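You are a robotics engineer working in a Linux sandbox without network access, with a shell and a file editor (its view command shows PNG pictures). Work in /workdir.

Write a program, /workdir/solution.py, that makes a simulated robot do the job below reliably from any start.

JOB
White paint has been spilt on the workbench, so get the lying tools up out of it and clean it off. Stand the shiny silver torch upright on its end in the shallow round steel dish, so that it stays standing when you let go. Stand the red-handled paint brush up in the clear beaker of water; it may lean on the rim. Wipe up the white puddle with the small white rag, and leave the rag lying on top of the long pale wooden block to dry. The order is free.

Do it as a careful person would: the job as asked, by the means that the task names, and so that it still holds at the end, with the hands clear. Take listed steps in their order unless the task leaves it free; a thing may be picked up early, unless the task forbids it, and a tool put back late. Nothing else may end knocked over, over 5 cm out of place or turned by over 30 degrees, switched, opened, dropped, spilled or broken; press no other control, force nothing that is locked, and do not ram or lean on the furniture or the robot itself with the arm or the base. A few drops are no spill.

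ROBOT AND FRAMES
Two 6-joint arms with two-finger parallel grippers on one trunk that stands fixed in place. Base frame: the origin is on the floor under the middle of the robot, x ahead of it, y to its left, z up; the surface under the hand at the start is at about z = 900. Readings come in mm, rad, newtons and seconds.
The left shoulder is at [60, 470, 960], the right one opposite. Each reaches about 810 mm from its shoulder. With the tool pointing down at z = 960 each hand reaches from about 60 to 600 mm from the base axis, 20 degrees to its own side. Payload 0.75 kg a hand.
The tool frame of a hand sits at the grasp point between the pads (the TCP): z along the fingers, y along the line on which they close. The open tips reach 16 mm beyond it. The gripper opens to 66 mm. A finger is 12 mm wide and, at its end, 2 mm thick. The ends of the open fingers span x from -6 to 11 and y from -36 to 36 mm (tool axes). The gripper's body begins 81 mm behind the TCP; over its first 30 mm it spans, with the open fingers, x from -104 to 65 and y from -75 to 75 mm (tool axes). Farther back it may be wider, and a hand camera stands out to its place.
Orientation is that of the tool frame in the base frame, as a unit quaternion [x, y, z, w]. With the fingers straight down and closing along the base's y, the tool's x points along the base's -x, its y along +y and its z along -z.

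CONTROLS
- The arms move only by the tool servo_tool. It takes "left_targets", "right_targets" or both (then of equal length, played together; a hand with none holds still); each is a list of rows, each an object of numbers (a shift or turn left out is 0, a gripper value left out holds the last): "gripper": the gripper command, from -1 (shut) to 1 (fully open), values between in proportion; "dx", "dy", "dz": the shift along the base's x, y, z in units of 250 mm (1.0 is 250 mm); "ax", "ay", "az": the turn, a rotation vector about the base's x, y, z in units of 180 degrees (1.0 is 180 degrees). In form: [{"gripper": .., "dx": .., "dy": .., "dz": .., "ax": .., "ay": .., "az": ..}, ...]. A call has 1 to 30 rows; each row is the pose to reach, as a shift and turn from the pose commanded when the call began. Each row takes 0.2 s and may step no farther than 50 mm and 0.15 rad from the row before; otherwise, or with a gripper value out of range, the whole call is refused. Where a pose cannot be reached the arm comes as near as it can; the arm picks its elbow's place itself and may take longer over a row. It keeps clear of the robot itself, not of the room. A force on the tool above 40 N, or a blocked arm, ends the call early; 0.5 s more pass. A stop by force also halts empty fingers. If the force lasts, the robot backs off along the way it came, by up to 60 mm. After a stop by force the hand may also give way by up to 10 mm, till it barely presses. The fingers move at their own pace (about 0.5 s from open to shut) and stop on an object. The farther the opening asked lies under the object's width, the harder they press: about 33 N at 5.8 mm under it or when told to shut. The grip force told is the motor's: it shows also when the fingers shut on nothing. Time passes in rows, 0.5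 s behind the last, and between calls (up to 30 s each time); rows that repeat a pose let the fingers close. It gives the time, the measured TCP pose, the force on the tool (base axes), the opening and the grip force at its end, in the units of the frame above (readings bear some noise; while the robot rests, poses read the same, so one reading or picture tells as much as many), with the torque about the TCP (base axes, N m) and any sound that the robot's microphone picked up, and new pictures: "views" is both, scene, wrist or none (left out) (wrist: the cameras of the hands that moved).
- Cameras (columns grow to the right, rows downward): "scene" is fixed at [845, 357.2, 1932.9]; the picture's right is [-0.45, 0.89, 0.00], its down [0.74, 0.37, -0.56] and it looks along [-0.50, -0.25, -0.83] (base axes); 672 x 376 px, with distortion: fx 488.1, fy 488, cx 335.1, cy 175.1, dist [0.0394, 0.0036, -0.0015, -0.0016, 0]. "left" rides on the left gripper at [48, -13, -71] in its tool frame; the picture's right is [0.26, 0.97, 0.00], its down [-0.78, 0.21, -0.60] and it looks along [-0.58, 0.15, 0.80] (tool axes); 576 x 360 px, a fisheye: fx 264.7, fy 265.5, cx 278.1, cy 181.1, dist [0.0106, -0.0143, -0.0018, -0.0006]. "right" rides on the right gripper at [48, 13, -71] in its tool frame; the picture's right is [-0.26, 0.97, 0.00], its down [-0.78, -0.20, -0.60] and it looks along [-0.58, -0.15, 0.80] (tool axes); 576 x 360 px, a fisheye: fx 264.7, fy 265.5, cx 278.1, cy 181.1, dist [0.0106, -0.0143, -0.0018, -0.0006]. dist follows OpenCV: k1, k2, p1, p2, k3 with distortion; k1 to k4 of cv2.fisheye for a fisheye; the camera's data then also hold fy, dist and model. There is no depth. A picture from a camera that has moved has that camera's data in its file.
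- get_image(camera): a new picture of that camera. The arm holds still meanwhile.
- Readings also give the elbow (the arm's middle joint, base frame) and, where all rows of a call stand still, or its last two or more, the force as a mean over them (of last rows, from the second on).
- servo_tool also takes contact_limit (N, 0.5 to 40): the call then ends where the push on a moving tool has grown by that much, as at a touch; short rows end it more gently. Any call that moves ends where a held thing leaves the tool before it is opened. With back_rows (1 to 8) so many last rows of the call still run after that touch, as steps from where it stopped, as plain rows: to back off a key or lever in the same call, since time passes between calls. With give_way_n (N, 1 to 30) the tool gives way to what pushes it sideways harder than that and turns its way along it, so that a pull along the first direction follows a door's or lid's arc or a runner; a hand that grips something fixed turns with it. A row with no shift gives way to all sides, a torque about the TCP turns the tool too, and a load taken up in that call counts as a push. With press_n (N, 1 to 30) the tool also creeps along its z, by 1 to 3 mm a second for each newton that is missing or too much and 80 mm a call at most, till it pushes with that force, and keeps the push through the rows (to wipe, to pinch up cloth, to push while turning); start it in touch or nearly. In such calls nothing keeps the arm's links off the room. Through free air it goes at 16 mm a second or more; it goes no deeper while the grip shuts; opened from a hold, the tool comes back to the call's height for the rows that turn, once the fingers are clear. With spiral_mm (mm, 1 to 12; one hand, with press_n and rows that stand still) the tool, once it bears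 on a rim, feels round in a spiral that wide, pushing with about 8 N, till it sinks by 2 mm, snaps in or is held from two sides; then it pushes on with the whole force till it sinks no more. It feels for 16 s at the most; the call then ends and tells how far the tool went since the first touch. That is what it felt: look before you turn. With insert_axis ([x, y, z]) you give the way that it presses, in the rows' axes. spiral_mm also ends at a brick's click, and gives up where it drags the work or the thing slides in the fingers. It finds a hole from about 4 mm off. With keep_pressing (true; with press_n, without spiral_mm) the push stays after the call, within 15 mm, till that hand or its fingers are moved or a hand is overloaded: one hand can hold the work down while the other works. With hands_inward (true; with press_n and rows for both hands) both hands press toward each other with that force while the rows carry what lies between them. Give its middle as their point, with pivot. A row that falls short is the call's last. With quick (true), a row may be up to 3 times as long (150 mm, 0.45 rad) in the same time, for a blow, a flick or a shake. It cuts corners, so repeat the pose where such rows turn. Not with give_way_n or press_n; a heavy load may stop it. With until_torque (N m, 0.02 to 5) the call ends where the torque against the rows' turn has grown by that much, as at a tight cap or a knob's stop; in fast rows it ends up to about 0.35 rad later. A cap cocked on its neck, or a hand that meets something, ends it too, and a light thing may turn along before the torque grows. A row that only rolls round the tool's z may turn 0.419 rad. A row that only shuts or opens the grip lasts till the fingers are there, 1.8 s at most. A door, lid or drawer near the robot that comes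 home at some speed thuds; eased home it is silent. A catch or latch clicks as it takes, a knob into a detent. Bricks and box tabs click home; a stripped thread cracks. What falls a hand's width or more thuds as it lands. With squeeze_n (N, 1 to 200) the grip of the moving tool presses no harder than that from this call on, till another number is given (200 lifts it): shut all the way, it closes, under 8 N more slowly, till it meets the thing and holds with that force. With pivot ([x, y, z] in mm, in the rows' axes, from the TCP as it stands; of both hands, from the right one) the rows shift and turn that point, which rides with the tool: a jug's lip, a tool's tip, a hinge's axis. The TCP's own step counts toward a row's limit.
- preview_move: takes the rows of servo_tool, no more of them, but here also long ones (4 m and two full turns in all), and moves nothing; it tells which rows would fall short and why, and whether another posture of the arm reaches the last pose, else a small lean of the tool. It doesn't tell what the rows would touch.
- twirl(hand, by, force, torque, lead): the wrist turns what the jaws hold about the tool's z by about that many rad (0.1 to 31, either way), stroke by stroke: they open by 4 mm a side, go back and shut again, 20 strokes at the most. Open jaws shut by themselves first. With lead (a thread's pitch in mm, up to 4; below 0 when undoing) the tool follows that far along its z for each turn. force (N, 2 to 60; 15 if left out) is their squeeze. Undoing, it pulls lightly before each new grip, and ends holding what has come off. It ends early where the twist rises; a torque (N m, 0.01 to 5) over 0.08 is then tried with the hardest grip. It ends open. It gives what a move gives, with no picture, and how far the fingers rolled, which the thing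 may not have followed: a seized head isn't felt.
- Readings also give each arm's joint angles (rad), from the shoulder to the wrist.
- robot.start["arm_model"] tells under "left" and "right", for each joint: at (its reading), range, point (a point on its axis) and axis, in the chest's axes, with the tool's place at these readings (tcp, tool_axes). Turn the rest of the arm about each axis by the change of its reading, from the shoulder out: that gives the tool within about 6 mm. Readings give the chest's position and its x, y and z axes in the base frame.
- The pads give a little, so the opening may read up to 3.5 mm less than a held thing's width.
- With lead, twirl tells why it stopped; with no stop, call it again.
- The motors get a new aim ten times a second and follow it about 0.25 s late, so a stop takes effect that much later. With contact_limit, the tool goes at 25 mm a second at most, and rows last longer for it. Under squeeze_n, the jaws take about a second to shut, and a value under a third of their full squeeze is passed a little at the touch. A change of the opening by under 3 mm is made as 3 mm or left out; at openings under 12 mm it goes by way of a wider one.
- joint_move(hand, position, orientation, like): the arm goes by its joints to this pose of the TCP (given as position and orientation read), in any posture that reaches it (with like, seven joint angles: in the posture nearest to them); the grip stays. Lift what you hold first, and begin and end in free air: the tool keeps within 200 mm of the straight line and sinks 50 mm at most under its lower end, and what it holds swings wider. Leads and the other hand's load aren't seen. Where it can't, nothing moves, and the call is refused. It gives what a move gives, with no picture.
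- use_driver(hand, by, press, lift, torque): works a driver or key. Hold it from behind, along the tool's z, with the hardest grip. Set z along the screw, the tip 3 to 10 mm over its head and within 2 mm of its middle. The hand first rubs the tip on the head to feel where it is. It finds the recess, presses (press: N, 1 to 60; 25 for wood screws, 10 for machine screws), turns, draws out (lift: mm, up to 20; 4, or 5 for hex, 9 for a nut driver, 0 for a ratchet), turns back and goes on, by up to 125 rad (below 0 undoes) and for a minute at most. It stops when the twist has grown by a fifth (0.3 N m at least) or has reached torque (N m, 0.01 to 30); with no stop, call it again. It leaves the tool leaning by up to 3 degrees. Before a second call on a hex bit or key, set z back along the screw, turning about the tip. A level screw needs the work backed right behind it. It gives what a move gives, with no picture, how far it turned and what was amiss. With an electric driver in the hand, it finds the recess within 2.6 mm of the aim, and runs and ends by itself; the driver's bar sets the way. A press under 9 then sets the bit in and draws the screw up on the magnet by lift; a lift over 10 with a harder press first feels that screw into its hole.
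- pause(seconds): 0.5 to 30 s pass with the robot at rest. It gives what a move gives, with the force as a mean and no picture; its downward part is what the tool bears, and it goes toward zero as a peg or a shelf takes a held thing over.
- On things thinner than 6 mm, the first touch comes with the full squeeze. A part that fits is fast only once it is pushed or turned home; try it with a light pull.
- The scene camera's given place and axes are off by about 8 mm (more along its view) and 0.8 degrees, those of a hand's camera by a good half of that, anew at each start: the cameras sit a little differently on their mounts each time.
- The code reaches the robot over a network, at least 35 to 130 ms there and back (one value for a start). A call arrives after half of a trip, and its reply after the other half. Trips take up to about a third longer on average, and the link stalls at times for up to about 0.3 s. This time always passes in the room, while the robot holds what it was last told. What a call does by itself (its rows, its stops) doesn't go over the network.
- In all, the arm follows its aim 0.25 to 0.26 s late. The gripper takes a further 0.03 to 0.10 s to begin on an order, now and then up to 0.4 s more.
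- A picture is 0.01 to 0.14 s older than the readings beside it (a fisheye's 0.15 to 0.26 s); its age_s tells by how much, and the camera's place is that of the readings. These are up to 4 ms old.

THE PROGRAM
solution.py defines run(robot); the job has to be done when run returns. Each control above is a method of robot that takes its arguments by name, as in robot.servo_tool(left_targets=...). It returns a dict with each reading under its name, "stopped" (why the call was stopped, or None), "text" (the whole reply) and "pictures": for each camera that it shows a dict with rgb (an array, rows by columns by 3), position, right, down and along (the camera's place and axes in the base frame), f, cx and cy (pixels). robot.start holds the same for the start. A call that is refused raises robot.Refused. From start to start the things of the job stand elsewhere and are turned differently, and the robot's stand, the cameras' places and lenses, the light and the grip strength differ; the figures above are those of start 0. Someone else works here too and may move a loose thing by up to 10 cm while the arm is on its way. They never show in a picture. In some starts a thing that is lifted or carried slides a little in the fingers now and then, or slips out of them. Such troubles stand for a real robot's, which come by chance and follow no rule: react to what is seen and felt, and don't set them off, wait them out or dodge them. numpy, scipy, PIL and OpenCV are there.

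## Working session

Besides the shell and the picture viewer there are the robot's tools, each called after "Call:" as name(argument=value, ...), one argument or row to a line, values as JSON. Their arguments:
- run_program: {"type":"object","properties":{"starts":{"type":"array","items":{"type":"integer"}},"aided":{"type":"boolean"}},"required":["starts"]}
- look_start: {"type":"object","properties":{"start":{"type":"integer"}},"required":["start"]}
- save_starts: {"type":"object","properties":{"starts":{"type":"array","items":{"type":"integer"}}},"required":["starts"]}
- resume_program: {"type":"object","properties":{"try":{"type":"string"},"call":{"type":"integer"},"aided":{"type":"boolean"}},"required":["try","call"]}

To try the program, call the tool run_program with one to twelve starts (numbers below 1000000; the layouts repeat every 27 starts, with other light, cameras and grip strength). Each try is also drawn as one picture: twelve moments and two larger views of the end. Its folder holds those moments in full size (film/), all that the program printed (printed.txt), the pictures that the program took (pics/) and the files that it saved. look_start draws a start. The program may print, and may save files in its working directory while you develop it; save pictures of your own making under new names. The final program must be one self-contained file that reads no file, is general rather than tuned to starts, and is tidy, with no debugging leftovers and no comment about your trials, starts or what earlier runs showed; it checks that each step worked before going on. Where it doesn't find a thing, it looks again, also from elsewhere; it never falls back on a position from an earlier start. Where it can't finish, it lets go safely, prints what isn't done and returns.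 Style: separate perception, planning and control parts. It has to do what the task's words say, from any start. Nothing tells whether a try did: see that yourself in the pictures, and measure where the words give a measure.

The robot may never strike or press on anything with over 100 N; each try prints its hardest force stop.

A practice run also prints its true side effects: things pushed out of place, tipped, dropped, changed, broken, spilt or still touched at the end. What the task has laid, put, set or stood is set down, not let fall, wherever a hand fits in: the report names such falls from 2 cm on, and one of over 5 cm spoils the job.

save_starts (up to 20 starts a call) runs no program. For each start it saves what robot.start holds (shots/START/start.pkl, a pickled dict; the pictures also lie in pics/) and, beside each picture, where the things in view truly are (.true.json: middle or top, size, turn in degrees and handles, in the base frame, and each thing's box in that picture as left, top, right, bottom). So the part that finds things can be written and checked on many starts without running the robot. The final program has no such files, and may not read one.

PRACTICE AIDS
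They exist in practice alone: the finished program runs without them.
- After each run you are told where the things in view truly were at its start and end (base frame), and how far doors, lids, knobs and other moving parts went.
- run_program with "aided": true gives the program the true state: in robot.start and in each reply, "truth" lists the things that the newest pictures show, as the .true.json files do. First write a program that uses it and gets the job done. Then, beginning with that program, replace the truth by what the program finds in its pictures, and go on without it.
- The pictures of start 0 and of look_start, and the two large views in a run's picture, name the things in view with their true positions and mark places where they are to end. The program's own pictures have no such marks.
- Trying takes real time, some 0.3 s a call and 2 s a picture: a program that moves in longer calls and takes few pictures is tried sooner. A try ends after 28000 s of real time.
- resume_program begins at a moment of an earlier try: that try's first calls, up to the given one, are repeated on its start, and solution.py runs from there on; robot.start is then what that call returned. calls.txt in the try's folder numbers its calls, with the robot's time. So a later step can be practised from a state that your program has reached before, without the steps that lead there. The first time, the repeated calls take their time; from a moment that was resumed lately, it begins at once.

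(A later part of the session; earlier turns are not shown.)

```bash
cd /workdir && cat dev/src/25_shapes.py dev/src/27_eyes.py
```

```text
# ======================================================================================
# Perception: finding things by their shapes
# ======================================================================================

def ramp(values, low, high):
    return np.clip((values - low) / (high - low), 0, 1)


class Clues:
    """What each pixel of a view tells: the direction of an edge, and how well it fits some tints."""

    def __init__(self, view):
        self.view, self.cache = view, {}
        shade = np.log(blurred(view.colour, 0.8) + 0.2)
        red, green, blue = np.moveaxis(shade, -1, 0)
        across, down = (cv2.Sobel(shade, cv2.CV_32F, *order, scale=1 / 8) for order in ((1, 0), (0, 1)))
        xx, xy, yy = ((a * b).mean(axis=2) for a, b in ((across, across), (across, down), (down, down)))
        strongest = cv2.dilate(xx + yy, np.ones((5, 5)))
        pale = ramp(shade.min(axis=2), 0.45, 0.8) * ramp(np.ptp(shade, axis=2), 0.35, 0.2)
        self.layers = {
            "edge": np.dstack([yy - xx, -2 * xy]) / (strongest[..., None] + 0.03 ** 2),
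            "pale": pale,
            "cloth": ramp(shade.min(axis=2), 0.4, 0.7) * ramp(red - blue, 0.17, 0.1),
            "plain": pale * ramp(np.sqrt(strongest), 0.04, 0.015),
            "red": ramp(red - green - np.maximum(green - blue, 0), 0.15, 0.4),
            "wood": ramp(red - blue, 0.15, 0.3) * ramp(red - green, 0.42, 0.3) * ramp(green, 0.45, 0.7),
            "water": ramp(blue - red, 0.03, 0.15) * ramp(blue - red, 0.45, 0.3),
            "free": np.ones_like(red)}

    @classmethod
    def of(cls, view):
        if view.clues is None:
            view.clues = cls(view)
        return view.clues

    def at(self, layer, pixels, blur):
        if (layer, blur) not in self.cache:
            self.cache[layer, blur] = blurred((self.layers[layer].T * self.view.free.T).T.copy(), blur)
        return cv2.remap(self.cache[layer, blur], pixels.astype(np.float32), None, cv2.INTER_LINEAR)


def ring(x, width, thickness, count, faces=0):
    """Edge points around an oval section. With `faces` (+1 or -1), the body hides those on its far side."""
    angles = np.linspace(0, 2 * math.pi, count, endpoint=False)
    cos, sin, zero = np.cos(angles), np.sin(angles), np.zeros(count)
    return np.column_stack([zero + x, width * cos, thickness * sin, zero, -width * sin, thickness * cos,
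                            zero + faces, abs(faces) * cos, abs(faces) * sin])


def straight(start, end, count):
    """Edge points along a line."""
    points = np.linspace(start, end, count + 2)[1:-1]
    return np.column_stack([points, np.tile(np.subtract(end, start), (count, 1)), np.zeros((count, 3))])


def arc(centre, radius, start, count):
    """Edge points on a level circle, from the angle `start` round the back to minus that angle."""
    angles = np.linspace(start, 2 * math.pi - start, count)
    cos, sin, zero = np.cos(angles), np.sin(angles), np.zeros(count)
    return np.column_stack([centre + radius * np.column_stack([cos, sin, zero]), -sin, cos, np.zeros((count, 4))])


def rectangle(half_x, half_y, z):
    corners = [(-half_x, -half_y, z), (half_x, -half_y, z), (half_x, half_y, z), (-half_x, half_y, z)]
    return np.vstack([straight(corners[i - 1], corners[i], 10 if i % 2 else 4) for i in range(4)])


def spots(xs, ys, z=0.0):
    return np.array([(x, y, z) for x in xs for y in ys], float)


def circle_spots(radius, count):
    """Points around the x axis."""
    return ring(0, radius, radius, count)[:, :3]


class Shape:
    """How a thing looks, in its own frame.

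    edges: rows of a point, the edge's direction there, and the side from which it can be seen.
    sections: rows of (x, half width, half thickness) of a rounded body, whose outline counts as edges.
    patches: (tint, weight, points); a negative weight asks for the tint to be absent.
    """

    def __init__(self, edges=None, sections=None, patches=(), edge_weight=1.0):
        self.edges = np.zeros((0, 9)) if edges is None else np.vstack(edges)
        self.sections = np.zeros((0, 2, 3))
        if sections is not None:
            known = np.array(sections, float)
            xs = np.linspace(known[0, 0], known[-1, 0], math.ceil(np.ptp(known[:, 0]) / 9) + 1)
            rows = np.column_stack([np.interp(xs, known[:, 0], column) for column in known.T])
            self.sections = np.stack([(rows[:-1] + rows[1:]) / 2, rows[1:]], axis=1)
        self.patches, self.edge_weight = patches, edge_weight * (edges is not None)
        self.total_weight = self.edge_weight + sum(weight for _, weight, _ in patches if weight > 0)

    def _outline(self, eyes):
        """For each camera place: edge points, a second point along each edge, and which ones show."""
        points, along, faces = np.split(self.edges, 3, axis=1)
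        towards = eyes[:, None] - points
        shows = ((towards * faces)[..., 0] >= 0) | ((towards * faces)[..., 1:].sum(axis=-1) >= 0)
        pairs = [np.broadcast_to(np.stack([points, points + along / length(along)[:, None]], axis=1),
                                 (len(eyes), len(points), 2, 3))]
        x, width, thickness = np.moveaxis(self.sections, -1, 0)
        y, z = eyes[:, 1, None, None] / width, eyes[:, 2, None, None] / thickness
        distance = np.hypot(y, z)
        for sign in (-1, 1):
            angle = np.arctan2(z, y) + sign * np.arccos(1 / np.maximum(distance, 1))
            pairs.append(np.stack([x + 0 * angle, width * np.cos(angle), thickness * np.sin(angle)], axis=-1))
            shows = np.hstack([shows, distance[..., 0] > 1.2])
        pairs = np.concatenate(pairs, axis=1)
        return pairs[:, :, 0], pairs[:, :, 1], shows

    def _evidence(self, clues, places, axes, blur):
        """What one view shows of the edges and of each patch: how much is found, and how much is in sight."""
        view = clues.view
        blur = max(1.0, round(2 * blur * view.focal[0] / np.median(length(places - view.pose.p))) / 2)
        evidence = np.zeros((2, len(places), 1 + len(self.patches)))

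        def pixels(points):
            return view.project(points @ axes.transpose(0, 2, 1) + places[:, None])

        if self.edge_weight:
            points, beyond, shows = self._outline(((view.pose.p - places)[:, None] @ axes)[:, 0])
            at = pixels(points)
            u, v = np.moveaxis(pixels(beyond) - at, -1, 0)
            wanted = np.dstack([u * u - v * v, 2 * u * v]) / (u * u + v * v + 1e-9)[..., None]
            # Blurring thins an edge out; the factor makes up for that.
            found = (clues.at("edge", at, blur) * wanted).sum(axis=-1) * math.hypot(1, 0.7 * blur)
            evidence[..., 0] = [(values * shows).mean(axis=1) for values in (found, clues.at("free", at, blur))]
        for k, (tint, _, points) in enumerate(self.patches, 1):
            at = pixels(points)
            evidence[..., k] = [clues.at(layer, at, blur).mean(axis=1) for layer in (tint, "free")]
        return evidence

    def match(self, views, places, axes, blur):
        """How well the shape fits the views in each of many poses, from 0 to 1. `blur` is in mm."""
        weights = np.array([self.edge_weight] + [weight for _, weight, _ in self.patches])
        evidence, best_trust = np.zeros((2, len(places), len(weights))), np.full((len(places), 1), 1e-3)
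        for clues, start in itertools.product(map(Clues.of, views), range(0, len(places), 2000)):
            in_sight = clues.at("free", clues.view.project(places[None, start:start + 2000]), 30.0)[0] > 0.03
            part = start + np.flatnonzero(in_sight)
            if len(part):
                trust = np.minimum(1, 2.6 / clues.view.pixel_size(places[part]))[:, None] ** 3
                shown = self._evidence(clues, places[part], axes[part], blur)
                evidence[:, part] += trust * shown
                best_trust[part] = np.maximum(best_trust[part], trust * np.minimum(1, 5 * shown[1].mean(axis=1))[:, None])
        found, seen = evidence
        return found / np.maximum(seen, 0.6 * best_trust) @ weights / self.total_weight

    def fit(self, views, pose, moves, tries, coarse=4.0):
        """The best-fitting pose and its match.

        The poses tried first are `pose` moved by `tries` @ `moves`, where a move is a shift and a turn.
        The best few of them are then refined, from a blur of `coarse` mm downward.
        """
        def match(steps, blur):
            offsets = steps.reshape(-1, len(moves)) @ moves
            axes = Rotation.from_rotvec(offsets[:, 3:]).as_matrix() @ pose.R
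            return self.match(views, pose.p + offsets[:, :3], axes, blur).reshape(steps.shape[:-1])

        scores, leads = match(tries, coarse), []
        for _ in range(6):
            leads.append(tries[np.argmax(scores)])
            scores[np.abs(tries - leads[-1]).max(axis=1) < 1.5] = -math.inf
        leads, random = np.array(leads, float), np.random.default_rng(0)
        for stride, share in ((0.6, 1), (0.5, 1), (0.4, 0.5), (0.3, 0.5), (0.2, 0.25), (0.15, 0.25), (0.08, 0.25)):
            around = random.normal(0, stride, (1, 25 * len(moves), len(moves)))
            around[:, 0] = 0
            scores = match(leads[:, None] + around, coarse * share)
            leads += around[0, scores.argmax(axis=1)]
        best = scores.max(axis=1).argmax()
        return pose.offset_by(leads[best] @ moves), float(scores.max())


def lattice(*reaches):
    """All whole-numbered steps up to these reaches, either way."""
    return np.array(list(itertools.product(*(range(-reach, reach + 1) for reach in reaches))), float)


TORCH_OUTLINE = dict(
    edges=[ring(-78, 14.2, 14.2, 36, -1), ring(53, TORCH_HEAD, TORCH_HEAD, 14, 1), ring(83, TORCH_HEAD, TORCH_HEAD, 14, 1)],
    sections=[(-78, 14.4, 14.4), (10, 14.5, 14.5), (30, 15, 15), (45, TORCH_HEAD, TORCH_HEAD), (83, TORCH_HEAD, TORCH_HEAD)])
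BRUSH_OUTLINE = dict(
    edges=[arc((-97, 0, 0), 13.2, 1.9, 10), arc((-96.5, 0, 6), 4.3, 0.4, 8),
           *(straight((x, -22, 7), (x, 22, 7), 5) for x in (20, 59))],
    sections=[(-99, 13.2, 7), (-85, 15.3, 8.5), (-75, 15.5, 8.5), (-55, 13, 8), (-45, 11.5, 7), (-30, 10.2, 6.5),
              (-20, 11.7, 6.5), (-10, 16.3, 7), (0, 20.3, 7), (15, 24.5, 7), (22, 25.5, 7), (95, 25.5, 7)])
BRUSH_HANDLE = np.vstack([spots(range(-88, -55, 10), (-7, 7)), spots((-45, -30, -15), (0,)), spots((3, 11), (-13, 0, 13))])
AROUND_RAG = np.vstack([spots((-30, 0, 30), (-34, 34)), spots((-60, 60), (-12, 12))])

SHAPES = {
    "torch": Shape(**TORCH_OUTLINE, patches=[("pale", 1, spots(range(-72, 80, 12), (0,))),
                                             ("pale", -1, spots((-105, -60, -20, 20, 108), (-36, 36)))]),
    "raised torch": Shape(**TORCH_OUTLINE),
    "brush": Shape(**BRUSH_OUTLINE, patches=[("red", 1, BRUSH_HANDLE), ("pale", 0.4, spots((32, 48), (-15, 0, 15))),
                                             ("red", -1, spots((-125, -80, -35, 45, 80), (-28, 28)))]),
    "block": Shape([rectangle(BLOCK_LENGTH / 2, BLOCK_WIDTH / 2, BLOCK_HEIGHT / 2)],
                   patches=[("wood", 1, spots((-70, -55, 0, 55, 70), (-20, 0, 20), BLOCK_HEIGHT / 2))]),
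    "rag": Shape([rectangle(RAG_LENGTH / 2, RAG_WIDTH / 2, 2)],
                 patches=[("pale", 0.5, spots((-43, 43), (-16, 0, 16))), ("plain", 0.8, spots(range(-32, 33, 8), (-8, 0, 8))),
                          ("pale", -1, AROUND_RAG)]),
    "used rag": Shape([straight((x * 22, y * 21, 2), (x * 44, y * 21, 2), 3) for x in (-1, 1) for y in (-1, 1)]
                      + [straight((x, -20, 2), (x, 20, 2), 4) for x in (-45, 45)], edge_weight=0.5,
                      patches=[("cloth", 1, np.vstack([spots((-36, -26, 26, 36), (-10, 0, 10)), spots((-13, 0, 13), (0,))])),
                               ("cloth", -1, AROUND_RAG)]),
    "dish": Shape([ring(-DISH_HEIGHT, DISH_RADIUS, DISH_RADIUS, 48), ring(-DISH_FLOOR, 63, 63, 16)],
                  patches=[("pale", 0.3, circle_spots(40, 12) - (30, 0, 0))]),
    "beaker": Shape([ring(-BEAKER_HEIGHT, BEAKER_RADIUS, BEAKER_RADIUS, 10), ring(-BEAKER_WATER, 44, 44, 28),
                     ring(0, 39, 39, 28, -1)], [(-BEAKER_WATER, 44, 44), (0, 39, 39)],
                    patches=[("water", 0.4, np.vstack([circle_spots(22, 6) - (z, 0, 0) for z in (10, 55)]))]),
    "puddle": Shape(patches=[("pale", 1, circle_spots(28, 16)), ("plain", 0.5, circle_spots(16, 8)),
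                             ("pale", -2, circle_spots(55, 16))]),
}


# ======================================================================================
# Perception: what is where
# ======================================================================================

WORK_AREA = Grid((250, -570), (730, 610), 10.0)
FULL_TURN = 2 * math.pi
# The turn after which a thing looks the same again; 0 for a round one.
PERIODS = {"torch": FULL_TURN, "brush": FULL_TURN, "block": math.pi, "rag": math.pi, "dish": 0, "beaker": 0, "puddle": 0}
LEAST_MATCH = {"torch": 0.45, "brush": 0.5, "block": 0.5, "rag": 0.45, "dish": 0.28, "beaker": 0.28, "puddle": 0.5}
LEAST_RAISED_MATCH = {"torch": 0.19, "brush": 0.42}
FARTHEST_MOVE = 130.0


def level_moves(step, turn):
    return np.array([(step, 0, 0, 0, 0, 0), (0, step, 0, 0, 0, 0), (0, 0, 0, 0, 0, turn)], float)


def find_resting(name, shape, views, area, lift=0.0, avoid=()):
    """The pose and the match of a thing that rests within an area, on the bench or `lift` above it."""
    height, axes = RESTING[name]
    places = area.at_height(BENCH + height + lift)
    tint = sum(Clues.of(view).at(shape.patches[0][0], view.project(places), 2.0) for view in views)
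    for point in avoid:
        tint[length(places - point) < 45] = -1
    places = places[tint >= (min(0.4, tint.max()) if PERIODS[name] else 0)]
    turns = range(max(1, round(PERIODS[name] / 0.15)))
    tries = np.array([(x / area.step, y / area.step, turn) for x, y, _ in places for turn in turns])
    moves = level_moves(area.step, 0.15 * bool(PERIODS[name]))
    return shape.fit(views, Pose(on_bench((0, 0), height + lift), axes), moves, tries)


def find_held(name, view, tool, hold):
    """The pose in the tool frame, and the match, of a thing that may have slid or swung in the fingers."""
    x, y, z = tool.R.T
    shifts = [(*shift, 0, 0, 0) for shift in (4 * x, 3 * z, 2 * y)]
    thing = tool @ hold
    turns = [(*np.cross(turn, thing.p - tool.p), *turn) for turn in (0.05 * y, 0.02 * z, 0.02 * x)]
    shape = SHAPES["raised torch" if name == "torch" else name]
    pose, match = shape.fit([view.unmasked()], thing, np.array(shifts + turns), lattice(5, 3, 1, 8, 0, 0), coarse=2.0)
    return tool.inverse() @ pose, match


def find_standing(name, views, vessel):
    """The pose and the match of the torch standing in the dish, or of the brush leaning in the beaker."""
    if name == "torch":
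        upright = Pose(on_bench(vessel.p, DISH_FLOOR + TORCH_LENGTH / 2), FOOT_DOWN)
        return SHAPES["raised torch"].fit(views, upright, level_moves(4, 0)[:2], lattice(11, 11), coarse=3.0)
    upright = Pose(on_bench(vessel.p, BRUSH_LENGTH / 2 - 4), FOOT_DOWN)
    moves = np.diag((8, 8, 4, 0.14, 0.14, 0.4)) + np.array(
        [(0,) * 6] * 3 + [(0, -8, 0, 0, 0, 0), (8, 0, 0, 0, 0, 0), (0,) * 6])
    return SHAPES["brush"].fit(views, upright, moves, lattice(1, 1, 0, 4, 4, 4))


class Paint:
    """Where thick paint lies around a point. A thin film can glare in one view, so all views must agree."""

    REACH, STEP = 70.0, 1.5

    def __init__(self, views, centre):
        points = Grid.around(centre, self.REACH, self.STEP).at_height(BENCH)
        near = length(points - on_bench(centre)) < self.REACH
        seen, bare = np.zeros((2, *near.shape), bool)
        for view in views:
            shade, free = view.sample([view.colour.min(axis=2), view.free], points)
            free = near & (free > 0.99)
            white = max(np.max(blurred(shade * free, 1.5)), 2.2)
            seen |= free
            bare |= free & (shade < 1 + 0.55 * (white - 1))
        thick = grown(grown(seen & ~bare, -1), 1)
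        self.in_sight = seen[near].mean() > 0.75
        self.area = thick.sum() * self.STEP ** 2
        self.deepest = points.reshape(-1, 3)[np.argmax(blurred(thick.astype(np.float32), 7) * thick)]


class Eyes:
    """Takes pictures and keeps what is known of the bench: its map, and where the things are."""

    def __init__(self, link, hands):
        self.link, self.hands = link, hands
        self.map = self.scene_camera = self.first_views = None
        self.shapes = dict(SHAPES)
        self.learned_at, self.things, self.first_seen = {}, {}, {}
        self.handled, self.placed = set(), set()

    def look(self, *cameras):
        """New views with their cameras' true poses. One from a hand also improves that arm's calibration."""
        self.link.rest()
        return [self._view(camera) for camera in cameras]

    def _view(self, camera):
        view, own = View(self.link.picture(camera)), self.hands.get(camera)
        if own is not None:
            view.mount_on(own.side, own.q, own.read)
            view.hide_fingers(own.read, own.gap)
            view.carry_to(own.arm.carrier(own.q))
        elif self.scene_camera is not None:
            view.carry_to(self.scene_camera)
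        for hand in self.hands.values():
            if hand is not own:
                view.hide_balls(hand.balls() + (0, 0, 0, 8))
        view.balance()
        if own is not None and self.map is not None and self.map.register(view):
            self._learn(view)
        return view

    def _learn(self, view):
        if np.abs(view.q - self.learned_at.get(view.side, math.inf)).max() > 0.02:
            self.hands[view.side].arm.learn(view.q, view.carrier)
            self.learned_at[view.side] = view.q

    def take_stock(self, scene, hand_views):
        """Finds all things anew in views of the whole bench, and notes which ones are in their places."""
        views = [scene] + hand_views
        if self.map is None:
            self.map, self.scene_camera, self.first_views = BenchMap(views), scene.carrier, views
            for view in hand_views:
                self._learn(view)
        for name, goal in GOALS.items():
            if not (name in self.placed and self.check_placed(name, views)):
                if not (self.confirm(goal, views) or self.search(goal, views)):
                    self.things.pop(goal, None)
                if not (self.check_placed(name, views) or self.search(name, views)):
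                    self.things.pop(name, None)
        if "puddle" not in self.things:
            self.search("puddle", views)

    def search(self, name, views, area=WORK_AREA, lift=0.0):
        """Seeks a resting thing, passing over look-alikes that were there from the start. Tells whether it was found."""
        shape, look_alikes = self.shapes[name], []
        for _ in range(4):
            pose, match = find_resting(name, shape, views, area, lift, look_alikes)
            if match < LEAST_MATCH[name]:
                break
            if (pose.distance_to(self.first_seen.setdefault(name, pose)) < 50
                    or match > shape.match(self.first_views, pose.p[None], pose.R[None], 2.0)[0] + 0.15):
                self.things[name] = pose
                return True
            look_alikes.append(pose.p)
        return False

    def confirm(self, name, views):
        """Tells whether a resting thing is still about where it was, and refines its pose."""
        known = self.things.get(name)
        if known is None:
            return False
        lift = known.p[2] - BENCH - RESTING[name][0]
        pose, match = find_resting(name, self.shapes[name], views, Grid.around(known.p, 10, 10.0), lift)
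        if PERIODS[name] == math.pi and pose.angle_to(known) > math.pi / 2:
            pose = pose @ Pose((0, 0, 0), rot_z(math.pi))
        if match < LEAST_MATCH[name] or pose.distance_to(known) > 14 or pose.angle_to(known) > 0.25:
            return False
        self.things[name] = pose
        return True

    def follow(self, name, views):
        """Brings up to date the pose of a resting thing that someone may have moved. Tells whether it was found."""
        return self.confirm(name, views) or self.search(name, views, Grid.around(self.things[name].p, FARTHEST_MOVE, 10.0))

    def check_hold(self, hand, view):
        """Measures how the torch or the brush now sits in the fingers. Tells whether it was seen there."""
        hold, match = find_held(hand.held, view, hand.pose, hand.hold)
        if match >= LEAST_RAISED_MATCH[hand.held]:
            hand.hold = hold
        return match >= LEAST_RAISED_MATCH[hand.held]

    def check_placed(self, name, views):
        """Tells whether the torch stands in the dish, the brush in the beaker, or the rag lies on the block."""
        self.placed.discard(name)
        goal = self.things.get(GOALS[name])
        if goal is None or name not in self.handled:
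            return False
        if name == "rag":
            if (self.search(name, views, Grid.around(goal.p, 50, 10.0), BLOCK_HEIGHT)
                    and (np.abs(goal.inverse().apply(self.things[name].p)[:2]) < (45, 18)).all()):
                self.placed.add(name)
        else:
            pose, match = find_standing(name, views, goal)
            if match >= LEAST_RAISED_MATCH[name]:
                self.things[name] = pose
                self.placed.add(name)
        return name in self.placed

    def note_gripped(self, name):
        self.handled.add(name)
        if name == "rag":
            self.shapes[name] = SHAPES["used rag"]
```

```bash
cd /workdir && cat dev/src/30_planning.py dev/src/40_control.py
```

```text
# ======================================================================================
# Planning
# ======================================================================================

class Obstacles:
    """What a hand has to keep clear of: the bench, the things on it and the other arm."""

    def __init__(self, things, other_arm, without=()):
        known = {name: pose for name, pose in things.items() if name not in without}
        self.balls = np.vstack([other_arm] + [moved_balls(pose, THING_BALLS[name])
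                                              for name, pose in known.items()
                                              if name in ("torch", "brush", "block")])
        self.vessels = [(known[name].p[:2], *size) for name, size in VESSELS.items() if name in known]

    def clearance(self, balls, bench=True):
        """The least distance from the balls to any obstacle."""
        centres, radii = balls[:, :3], balls[:, 3]
        least = (length(centres[:, None] - self.balls[:, :3]) - self.balls[:, 3]).min(axis=1)
        for middle, radius, height in self.vessels:
            beside, above = length(centres[:, :2] - middle) - radius, centres[:, 2] - BENCH - height
            least = np.minimum(least, np.hypot(np.maximum(beside, 0), np.maximum(above, 0)))
        if bench:
            least = np.minimum(least, centres[:, 2] - BENCH)
        return float((least - radii).min())


def shortfall(value, wanted, scale):
    """A cost that is zero from `wanted` up, and 1 at `scale` below it."""
    return (max(wanted - value, 0.0) / scale) ** 2


class Planner:
    """Chooses hand poses and ways for one arm. Poses are true poses; joint angles are readings."""

    def __init__(self, arm, q, obstacles):
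        self.arm, self.side, self.q, self.obstacles = arm, arm.side, q, obstacles
        self.joints = arm.joints

    def outward(self, point):
        return bearing(point - SHOULDERS[self.side])

    def cost(self, tool):
        """How awkward a pose is: stretched, near a joint's end, near a singularity or an obstacle."""
        q = self.joints(tool)
        if q is None or q[2] < 0.55 or q[4] < 0.15:
            return math.inf
        to_limit = min((q - JOINT_LOW).min(), (JOINT_HIGH - q).min())
        elbow, wrist, read = arm_shape(self.side, q)
        mount = read.apply(CAMERA_MOUNT_BALLS[:, :3])
        to_forearm = length(mount[:, None] - np.linspace(wrist, elbow, 16)).min()
        to_body = self.obstacles.clearance(self.arm.balls(q, fingers=False))
        to_fingers = self.obstacles.clearance(moved_balls(tool, FINGER_BALLS), bench=False)
        if to_limit < 0.05 or to_forearm < 55 or to_body < 2 or to_fingers < -8:
            return math.inf
        return (shortfall(q[2], 1.2, 0.25) + shortfall(q[4], 0.45, 0.15) + shortfall(to_limit, 0.2, 0.1)
                + shortfall(to_forearm, 75, 15) + shortfall(to_body, 30, 10) + shortfall(to_fingers, 12, 10))

    def series_cost(self, tools, from_here=False):
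        """The cost of poses that the hand is to pass on straight lines, one after the other."""
        costs = [self.cost(tool) for tool in tools]
        if math.isinf(max(costs)):
            return math.inf
        joints = np.array([self.joints(tool) for tool in tools])
        if len(tools) > 1 and np.abs(np.diff(joints, axis=0)).max() > 1.5:
            return math.inf
        return max(costs) + from_here * 0.3 * np.abs(joints[0] - self.q).max()

    def route(self, goal, load):
        """Joint angles along a free way to the joint angles `goal`, arched upward as far as needed.

        `load` holds the balls of what the hand carries, in the tool frame.
        """
        def clearance(q):
            return self.obstacles.clearance(np.vstack([self.arm.balls(q), moved_balls(self.arm.tool(q), load)]))

        shares = np.linspace(0, 1, 41)
        wanted = np.minimum(40, np.minimum(clearance(self.q) - 3 + 250 * shares,
                                           clearance(goal) - 3 + 250 * (1 - shares)))
        arch = np.outer(np.sin(math.pi * shares) ** 0.7, (0, -1, 0, 0, 0, 0))
        best, best_lack = None, math.inf
        for lift in (0, 0.1, 0.2, 0.3, 0.45, 0.6, 0.8):
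            way = self.q + np.outer(shares, goal - self.q) + lift * arch
            lack = max(want - clearance(q) for want, q in zip(wanted, way))
            if lack < best_lack - 1:
                best, best_lack = way, lack
            if lack <= 0:
                break
        return best

    def lookout(self, point, height=300.0, sidestep=0.0):
        """A pose from which the hand's camera sees `point` clear of the fingers."""
        options = []
        for tilt, rise, swerve in itertools.product((0.0, 0.2, 0.4, 0.6, 0.8), (0, 60, 120), (0, -0.3, 0.3)):
            yaw = self.outward(point) + sidestep + swerve
            back = (height + rise + 70) * math.tan(tilt + 0.26) - 70 * math.sin(tilt) - 48 * math.cos(tilt)
            tool = Pose((*(point - heading(yaw) * back)[:2], BENCH + height + rise), pointing(yaw, tilt))
            near_base = shortfall(length((tool.p - SHOULDERS[self.side])[:2]), 230, 40)
            options.append((self.cost(tool) + near_base + tilt + rise / 60 + 3 * abs(swerve), tool))
        return cheapest(options)

    def aside(self, tool):
        """A pose near the given one in which the hand does not hide what lies under it."""
        tools = [tool.shifted(140 * heading(self.outward(tool.p) + turn) + 70 * UP) for turn in (math.pi, 2.0, -2.0)]
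        return cheapest([(self.cost(tool), tool) for tool in tools])


def cost_of(option):
    return option[0]


def cheapest(options):
    """The choice of the (cost, choice) pair with the least cost; None if none is possible."""
    cost, choice = min(options, key=cost_of)
    return None if math.isinf(cost) else choice


def tip_depth(tool):
    """How far the fingertips reach below the TCP."""
    corners = np.array([(x, y, 16) for x in (-6, 11) for y in (-35, 35)])
    return -(corners @ tool.R.T)[:, 2].min()


@dataclass
class Grasp:
    thing: Pose  # where the thing lies
    tool: Pose   # where the fingers shut
    hold: Pose   # the thing in the tool frame once it is gripped

    @property
    def look(self):
        return in_view_of(self.tool)

    @property
    def near(self):
        return self.tool @ Pose((5, 0, -45))

    def following(self, thing):
        """The same grasp of the thing at a new pose."""
        return Grasp(thing, thing @ self.thing.inverse() @ self.tool, self.hold)


@dataclass
class Placing:
    thing: Pose  # where the held thing is to be let go
    hold: Pose
    rise: float  # the height from which it is lowered

    @property
    def seat(self):
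        return self.thing @ self.hold.inverse()

    @property
    def hover(self):
        return self.seat.shifted(self.rise * UP)

    @property
    def poses(self):
        return [self.hover, self.seat, backed_out(self.seat)]


def in_view_of(tool):
    """The pose from which the hand's camera sees all of what lay between the fingers."""
    return tool @ Pose((30, 0, -95))


def backed_out(tool):
    """The pose at which open fingers are clear of what stood between them."""
    return tool.shifted(-70 * tool.R[:, 2] + 10 * UP)


def grasp_of(thing, along, tilt, skew, floor):
    """The grasp `along` the x of a lying thing, with the fingertips no lower than `floor`.

    With a `skew` the jaws turn the thing as they shut.
    """
    point = thing.apply((along, 0, 0))
    tool = Pose(point, pointing(thing.yaw + skew, tilt))
    tool.p[2] = max(floor + tip_depth(tool), point[2] - 2)
    gripped = Pose(point, rot_z(skew) @ thing.R) @ Pose((-along, 0, 0))
    return Grasp(thing, tool, tool.inverse() @ gripped)


def grasp_options(name, thing):
    """Groups of (cost, grasp); the grasps of a group give nearly the same hold.

    The foot of a long thing lies on the side that the hand's camera looks to.
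    """
    floor = thing.p[2] - RESTING[name][0] + 2 * (name == "torch")
    if name == "torch":
        styles = [(abs(along + 23) / 8 + 3 * abs(tilt - 0.3), thing, along, tilt)
                  for along in (-23, -33, -43) for tilt in np.arange(-0.1, 0.55, 0.1)]
    elif name == "brush":
        styles = [(abs(along + 58) / 10 + 3 * abs(tilt - 0.15), thing, along, tilt)
                  for along in (-58, -72) for tilt in np.arange(-0.35, 0.5, 0.1)]
    else:
        styles = [(abs(tilt - 0.4), thing @ Pose((0, 0, 0), rot_z(flip)), 0, tilt)
                  for flip in (0, math.pi) for tilt in np.arange(0.1, 0.95, 0.1)]
    return [[(cost + 10 * abs(skew), replace(grasp_of(pose, along, tilt, skew, floor), thing=thing))
             for skew in (0, -0.12, 0.12, -0.24, 0.24)] for cost, pose, along, tilt in styles]


def plan_grasp(planner, name, thing, sequels):
    """The cost, the best grasp of a lying thing, and the best of `sequels(planner, hold)` to follow it."""
    options = [min(((cost + planner.series_cost([grasp.look, grasp.tool], from_here=True), grasp)
                    for cost, grasp in group), key=cost_of) for group in grasp_options(name, thing)]
    best = (math.inf, None, None)
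    for cost, grasp in sorted(options, key=cost_of):
        if cost < best[0]:
            sequel_cost, sequel = min(sequels(planner, grasp.hold), key=cost_of)
            best = min(best, (cost + sequel_cost, grasp, sequel), key=cost_of)
    return best


def standing_options(name, vessel, planner, hold):
    """Ways to stand the torch upright in its dish, or the brush in its beaker with a lean away from the hand."""
    if name == "torch":
        floor, half_length, lean, shift, rise = DISH_FLOOR, TORCH_LENGTH / 2, 0.0, 0.0, DISH_HEIGHT + 18
    else:
        floor, half_length, lean, shift, rise = BEAKER_FLOOR + 8, BRUSH_LENGTH / 2, 0.2, 10.0, BEAKER_HEIGHT + 15
    options = []
    for yaw in planner.outward(vessel.p) + np.radians(np.arange(-70, 71, 10)):
        axes = rot_z(yaw + math.pi) @ rot_y(math.pi / 2 - lean)
        foot = on_bench(vessel.p, floor) - shift * heading(yaw)
        placing = Placing(Pose(foot - half_length * axes[:, 0], axes), hold, rise)
        options.append((planner.series_cost(placing.poses, from_here=True), placing))
    return options


def flat_pose(hold, point, yaw, pitch=0.0):
    """The tool pose in which a held rag lies along `yaw`, with the fingertips on `point`."""
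    tool = Pose(point, rot_z(yaw) @ hold.R.T @ rot_y(pitch))
    return tool.shifted(tip_depth(tool) * UP - tool.R[:, 2] * (16, 16, 0))


def laying_options(block, planner, hold):
    """Ways to lay a held rag along the middle of the block."""
    options = []
    for flip, skew, pitch in itertools.product((0, math.pi), (0, -0.15, 0.15), (0, -0.2, 0.2, -0.4, 0.4)):
        seat = flat_pose(hold, on_bench(block.p, BLOCK_HEIGHT), block.yaw + flip + skew, pitch)
        placing = Placing(seat @ hold, hold, 70.0)
        options.append((planner.series_cost(placing.poses, from_here=True) + 8 * abs(skew) + 4 * abs(pitch), placing))
    return options


class Wiping:
    """The tool poses for wiping with a rag that lies along `yaw`.

    The rag is pinched at its middle, so it bears on the bench mostly with its two ends.
    The fingertips stay within REACH of the puddle's middle, as the bench may end just beyond.
    """

    REACH, END = 42.0, 33.0

    def __init__(self, hold, puddle, yaw):
        self.hold, self.frame = hold, Pose(puddle, rot_z(yaw))
        self.poses = [self.at(*self.REACH * heading(quarter * math.pi / 2)[:2]) for quarter in range(4)]
        self.aside = self.at(0, 0).shifted(130 * UP - 110 * heading(yaw))

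    def at(self, along, across):
        offset = np.array([along, across, 0]) / max(1, math.hypot(along, across) / self.REACH)
        return flat_pose(self.hold, self.frame.apply(offset), self.frame.yaw)

    def strokes(self, count):
        """Two strokes that push the paint together, away from the bench's front edge; each time on another strip."""
        along, meeting = (10, -12, 0)[count % 3], math.copysign(10, self.frame.R[0, 1])
        return [[self.at(along, start), self.at(along, meeting)] for start in (-self.REACH, self.REACH)]

    def dab(self, point, count):
        """The pose that rests an end of the rag on a point, each time with another part of it."""
        along, across, _ = self.frame.inverse().apply(point) + 6 * heading(2.4 * count)
        return self.at(along - math.copysign(self.END, along), across)


def wiping_options(puddle, planner, hold):
    """Headings in which a held rag can be drawn to and fro across the puddle."""
    options = []
    for offset in np.radians(np.arange(-60, 61, 15)):
        wiping = Wiping(hold, puddle.p, planner.outward(puddle.p) + offset)
        options.append((planner.series_cost(wiping.poses) + abs(offset), wiping))
    return options


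# ======================================================================================
# Control
# ======================================================================================

class Setback(Exception):
    """A step did not go as planned; the job looks again and decides anew."""


class Link:
    """The robot's controls, with the newest readings kept."""

    def __init__(self, robot):
        self.robot, self.readings = robot, dict(robot.start)

    def call(self, control, **arguments):
        try:
            reply = getattr(self.robot, control)(**arguments)
        except self.robot.Refused as refusal:
            raise Setback(f"the robot refused a call: {refusal}") from refusal
        self.readings.update(reply)
        return reply

    def rest(self, seconds=0.5):
        self.call("pause", seconds=seconds)

    def picture(self, camera):
        return self.call("get_image", camera=camera)["pictures"][camera]


def spaced(side, way, step, turn):
    """Joint angles along a way, so close that the tool goes `step` or turns `turn` between them."""
    poses = [arm_shape(side, q)[2] for q in way]
    marks = np.cumsum([0] + [max(a.distance_to(b) / step, a.angle_to(b) / turn, np.abs(change).max() / 0.15, 1e-6)
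                             for a, b, change in zip(poses, poses[1:], np.diff(way, axis=0))])
    places = np.linspace(0, marks[-1], math.ceil(marks[-1]) + 1)
    return np.column_stack([np.interp(places, marks, joint) for joint in np.transpose(way)])


GRIPPED_WIDTHS = {"torch": (22, 33), "brush": (17, 34), "rag": (3, 20)}


class Hand:
    """One arm with its gripper. Its methods take true poses.

    A joint does not move until its command leads it by some play, so the commands lead by as much.
    """

    ROWS_PER_CALL = 24

    def __init__(self, link, side):
        self.link, self.side, self.arm = link, side, Calibration(side)
        self.lead = np.zeros(6)
        self.held = self.hold = None

    def _reading(self, name):
        return np.array(self.link.readings[f"{self.side}_{name}"], float)

    @property
    def q(self):
        return np.delete(self._reading("joint angles"), 2) * JOINT_SIGNS[self.side]

    @property
    def read(self):
        return Pose(self._reading("position"), Rotation.from_quat(self._reading("orientation")).as_matrix())

    @property
    def pose(self):
        return self.arm.tool(self.q)

    @property
    def gap(self):
        return float(self._reading("finger_gap"))

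    @property
    def squeeze(self):
        return float(self._reading("gripper_force"))

    @property
    def load(self):
        """Balls that enclose the held thing, in the tool frame."""
        return moved_balls(self.hold, THING_BALLS[self.held]) if self.held else np.zeros((0, 4))

    def balls(self):
        return np.vstack([self.arm.balls(self.q), moved_balls(self.pose, self.load)])

    def grips(self, name):
        """Tells whether the fingers press on something as wide as this thing."""
        least, most = GRIPPED_WIDTHS[name]
        return least < self.gap < most and self.squeeze > 1

    def _servo(self, rows, **options):
        stopped = self.link.call("servo_tool", **{f"{self.side}_targets": rows}, **options)["stopped"]
        if stopped:
            self.lead = np.zeros(6)
            if self.held and "left the tool" in stopped:
                raise Setback("the thing slipped out of the fingers")
        return bool(stopped)

    def _play_at(self, q):
        reach = length((arm_shape(self.side, q)[1] - SHOULDERS[self.side])[:2])
        return np.array([0.002, 0.004 + 3.5e-5 * reach, 0.009, 0.005, 0.006, 0.003])

    def _send(self, way, **options):
        """Sends a way in joint angles as one call; its first entry stands for the present command."""
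        first_lead, commands = self.lead, [arm_shape(self.side, way[0])[2]]
        for before, q in zip(way, way[1:]):
            play = self._play_at(q)
            self.lead = np.clip(self.lead + 10 * (q - before), -play, play)
            last, command = commands[-1], arm_shape(self.side, q + self.lead - first_lead)[2]
            parts = math.ceil(max(last.distance_to(command) / 47, last.angle_to(command) / 0.14, 1))
            commands += [last.toward(command, (part + 1) / parts) for part in range(parts)]
        units = np.repeat((250, math.pi), 3)
        return self._servo([dict(zip(("dx", "dy", "dz", "ax", "ay", "az"), (commands[0].offset_to(c) / units).tolist()))
                            for c in commands[1:31]], **options)

    def _follow(self, way, step, turn):
        """Follows a way in joint angles. Joint friction alone can cause a stop, so only a second one counts."""
        last_stop = None
        while len(way):
            way = spaced(self.side, np.vstack([self.q, way]), step, turn)
            rows = math.ceil((len(way) - 1) / math.ceil((len(way) - 1) / self.ROWS_PER_CALL))
            if not self._send(way[:rows + 1]):
                way = way[rows + 1:]
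            elif last_stop is not None and np.abs(self.q - last_stop).max() < 0.06:
                raise Setback(f"the {self.side} arm is blocked")
            else:
                last_stop = self.q
                nearest = np.argmin(length(way[:rows + 1] - self.q))
                way = way[min(nearest + 1, len(way) - 1):]

    def _line(self, *poses):
        """The joint angles along straight lines through the poses, without the first."""
        way = [self.arm.joints(a.toward(b, share)) for a, b in zip(poses, poses[1:])
               for share in np.linspace(0, 1, math.ceil(a.distance_to(b) / 10 + a.angle_to(b) / 0.1) + 2)[1:]]
        if any(q is None for q in way) or np.abs(np.diff([self.q] + way, axis=0)).max() > 0.8:
            raise Setback(f"the {self.side} arm cannot follow the line")
        return np.array(way)

    def travel(self, way, gently=False):
        self._follow(way[1:], *((22, 0.08) if gently else (34, 0.11)))

    def slide(self, *goals, step=12.0):
        """Goes on straight lines through the goals, `step` mm in each row of 0.2 s."""
        self._follow(self._line(self.pose, *goals), step, 0.06)

    def settle(self, goal, within=2.5):
        """Goes to the goal and works off what the soft joints leave over."""
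        for _ in range(3):
            if self.pose.distance_to(goal) < within and self.pose.angle_to(goal) < 0.02:
                break
            self.slide(goal)

    def rub(self, *poses, step=4.0):
        """Moves the command along lines through the poses, taking no notice of where the hand is held back.

        The first pose stands for the present command. Tells whether a force stopped the move.
        """
        way = spaced(self.side, np.vstack([self.arm.joints(poses[0]), self._line(*poses)]), step, 0.04)
        return any(self._send(way[start:start + self.ROWS_PER_CALL + 1])
                   for start in range(0, len(way) - 1, self.ROWS_PER_CALL))

    def touch_down(self, goal, beyond, keep=0.0):
        """Goes down to the goal and `beyond` it, and on a little if nothing holds the hand back there.

        It then eases off till the command lies no more than `keep` under the hand. Tells whether it touched.
        """
        self.settle(goal.shifted(12 * UP), within=2)
        command = self.pose
        for depth in (beyond, beyond + 3, beyond + 6):
            before, command = command, goal.shifted(-depth * UP)
            if self.rub(before, command, step=3):
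                return True
            held_back = self.pose.p[2] - command.p[2]
            if held_back > keep + 1.5:
                self.rub(command, command.shifted((held_back - keep) * UP))
            if held_back > 2.5:
                return True
        return False

    def grip(self, gap=0.0, squeeze=200):
        """Moves the fingers toward an opening, with no more than so many newtons, and waits for them."""
        for _ in range(3):
            if not self._servo([{"gripper": 2 * gap / FULL_GAP - 1}] * 2, squeeze_n=squeeze):
                break

    def release(self, gap=FULL_GAP):
        self.held = self.hold = None
        self.grip(gap)
```

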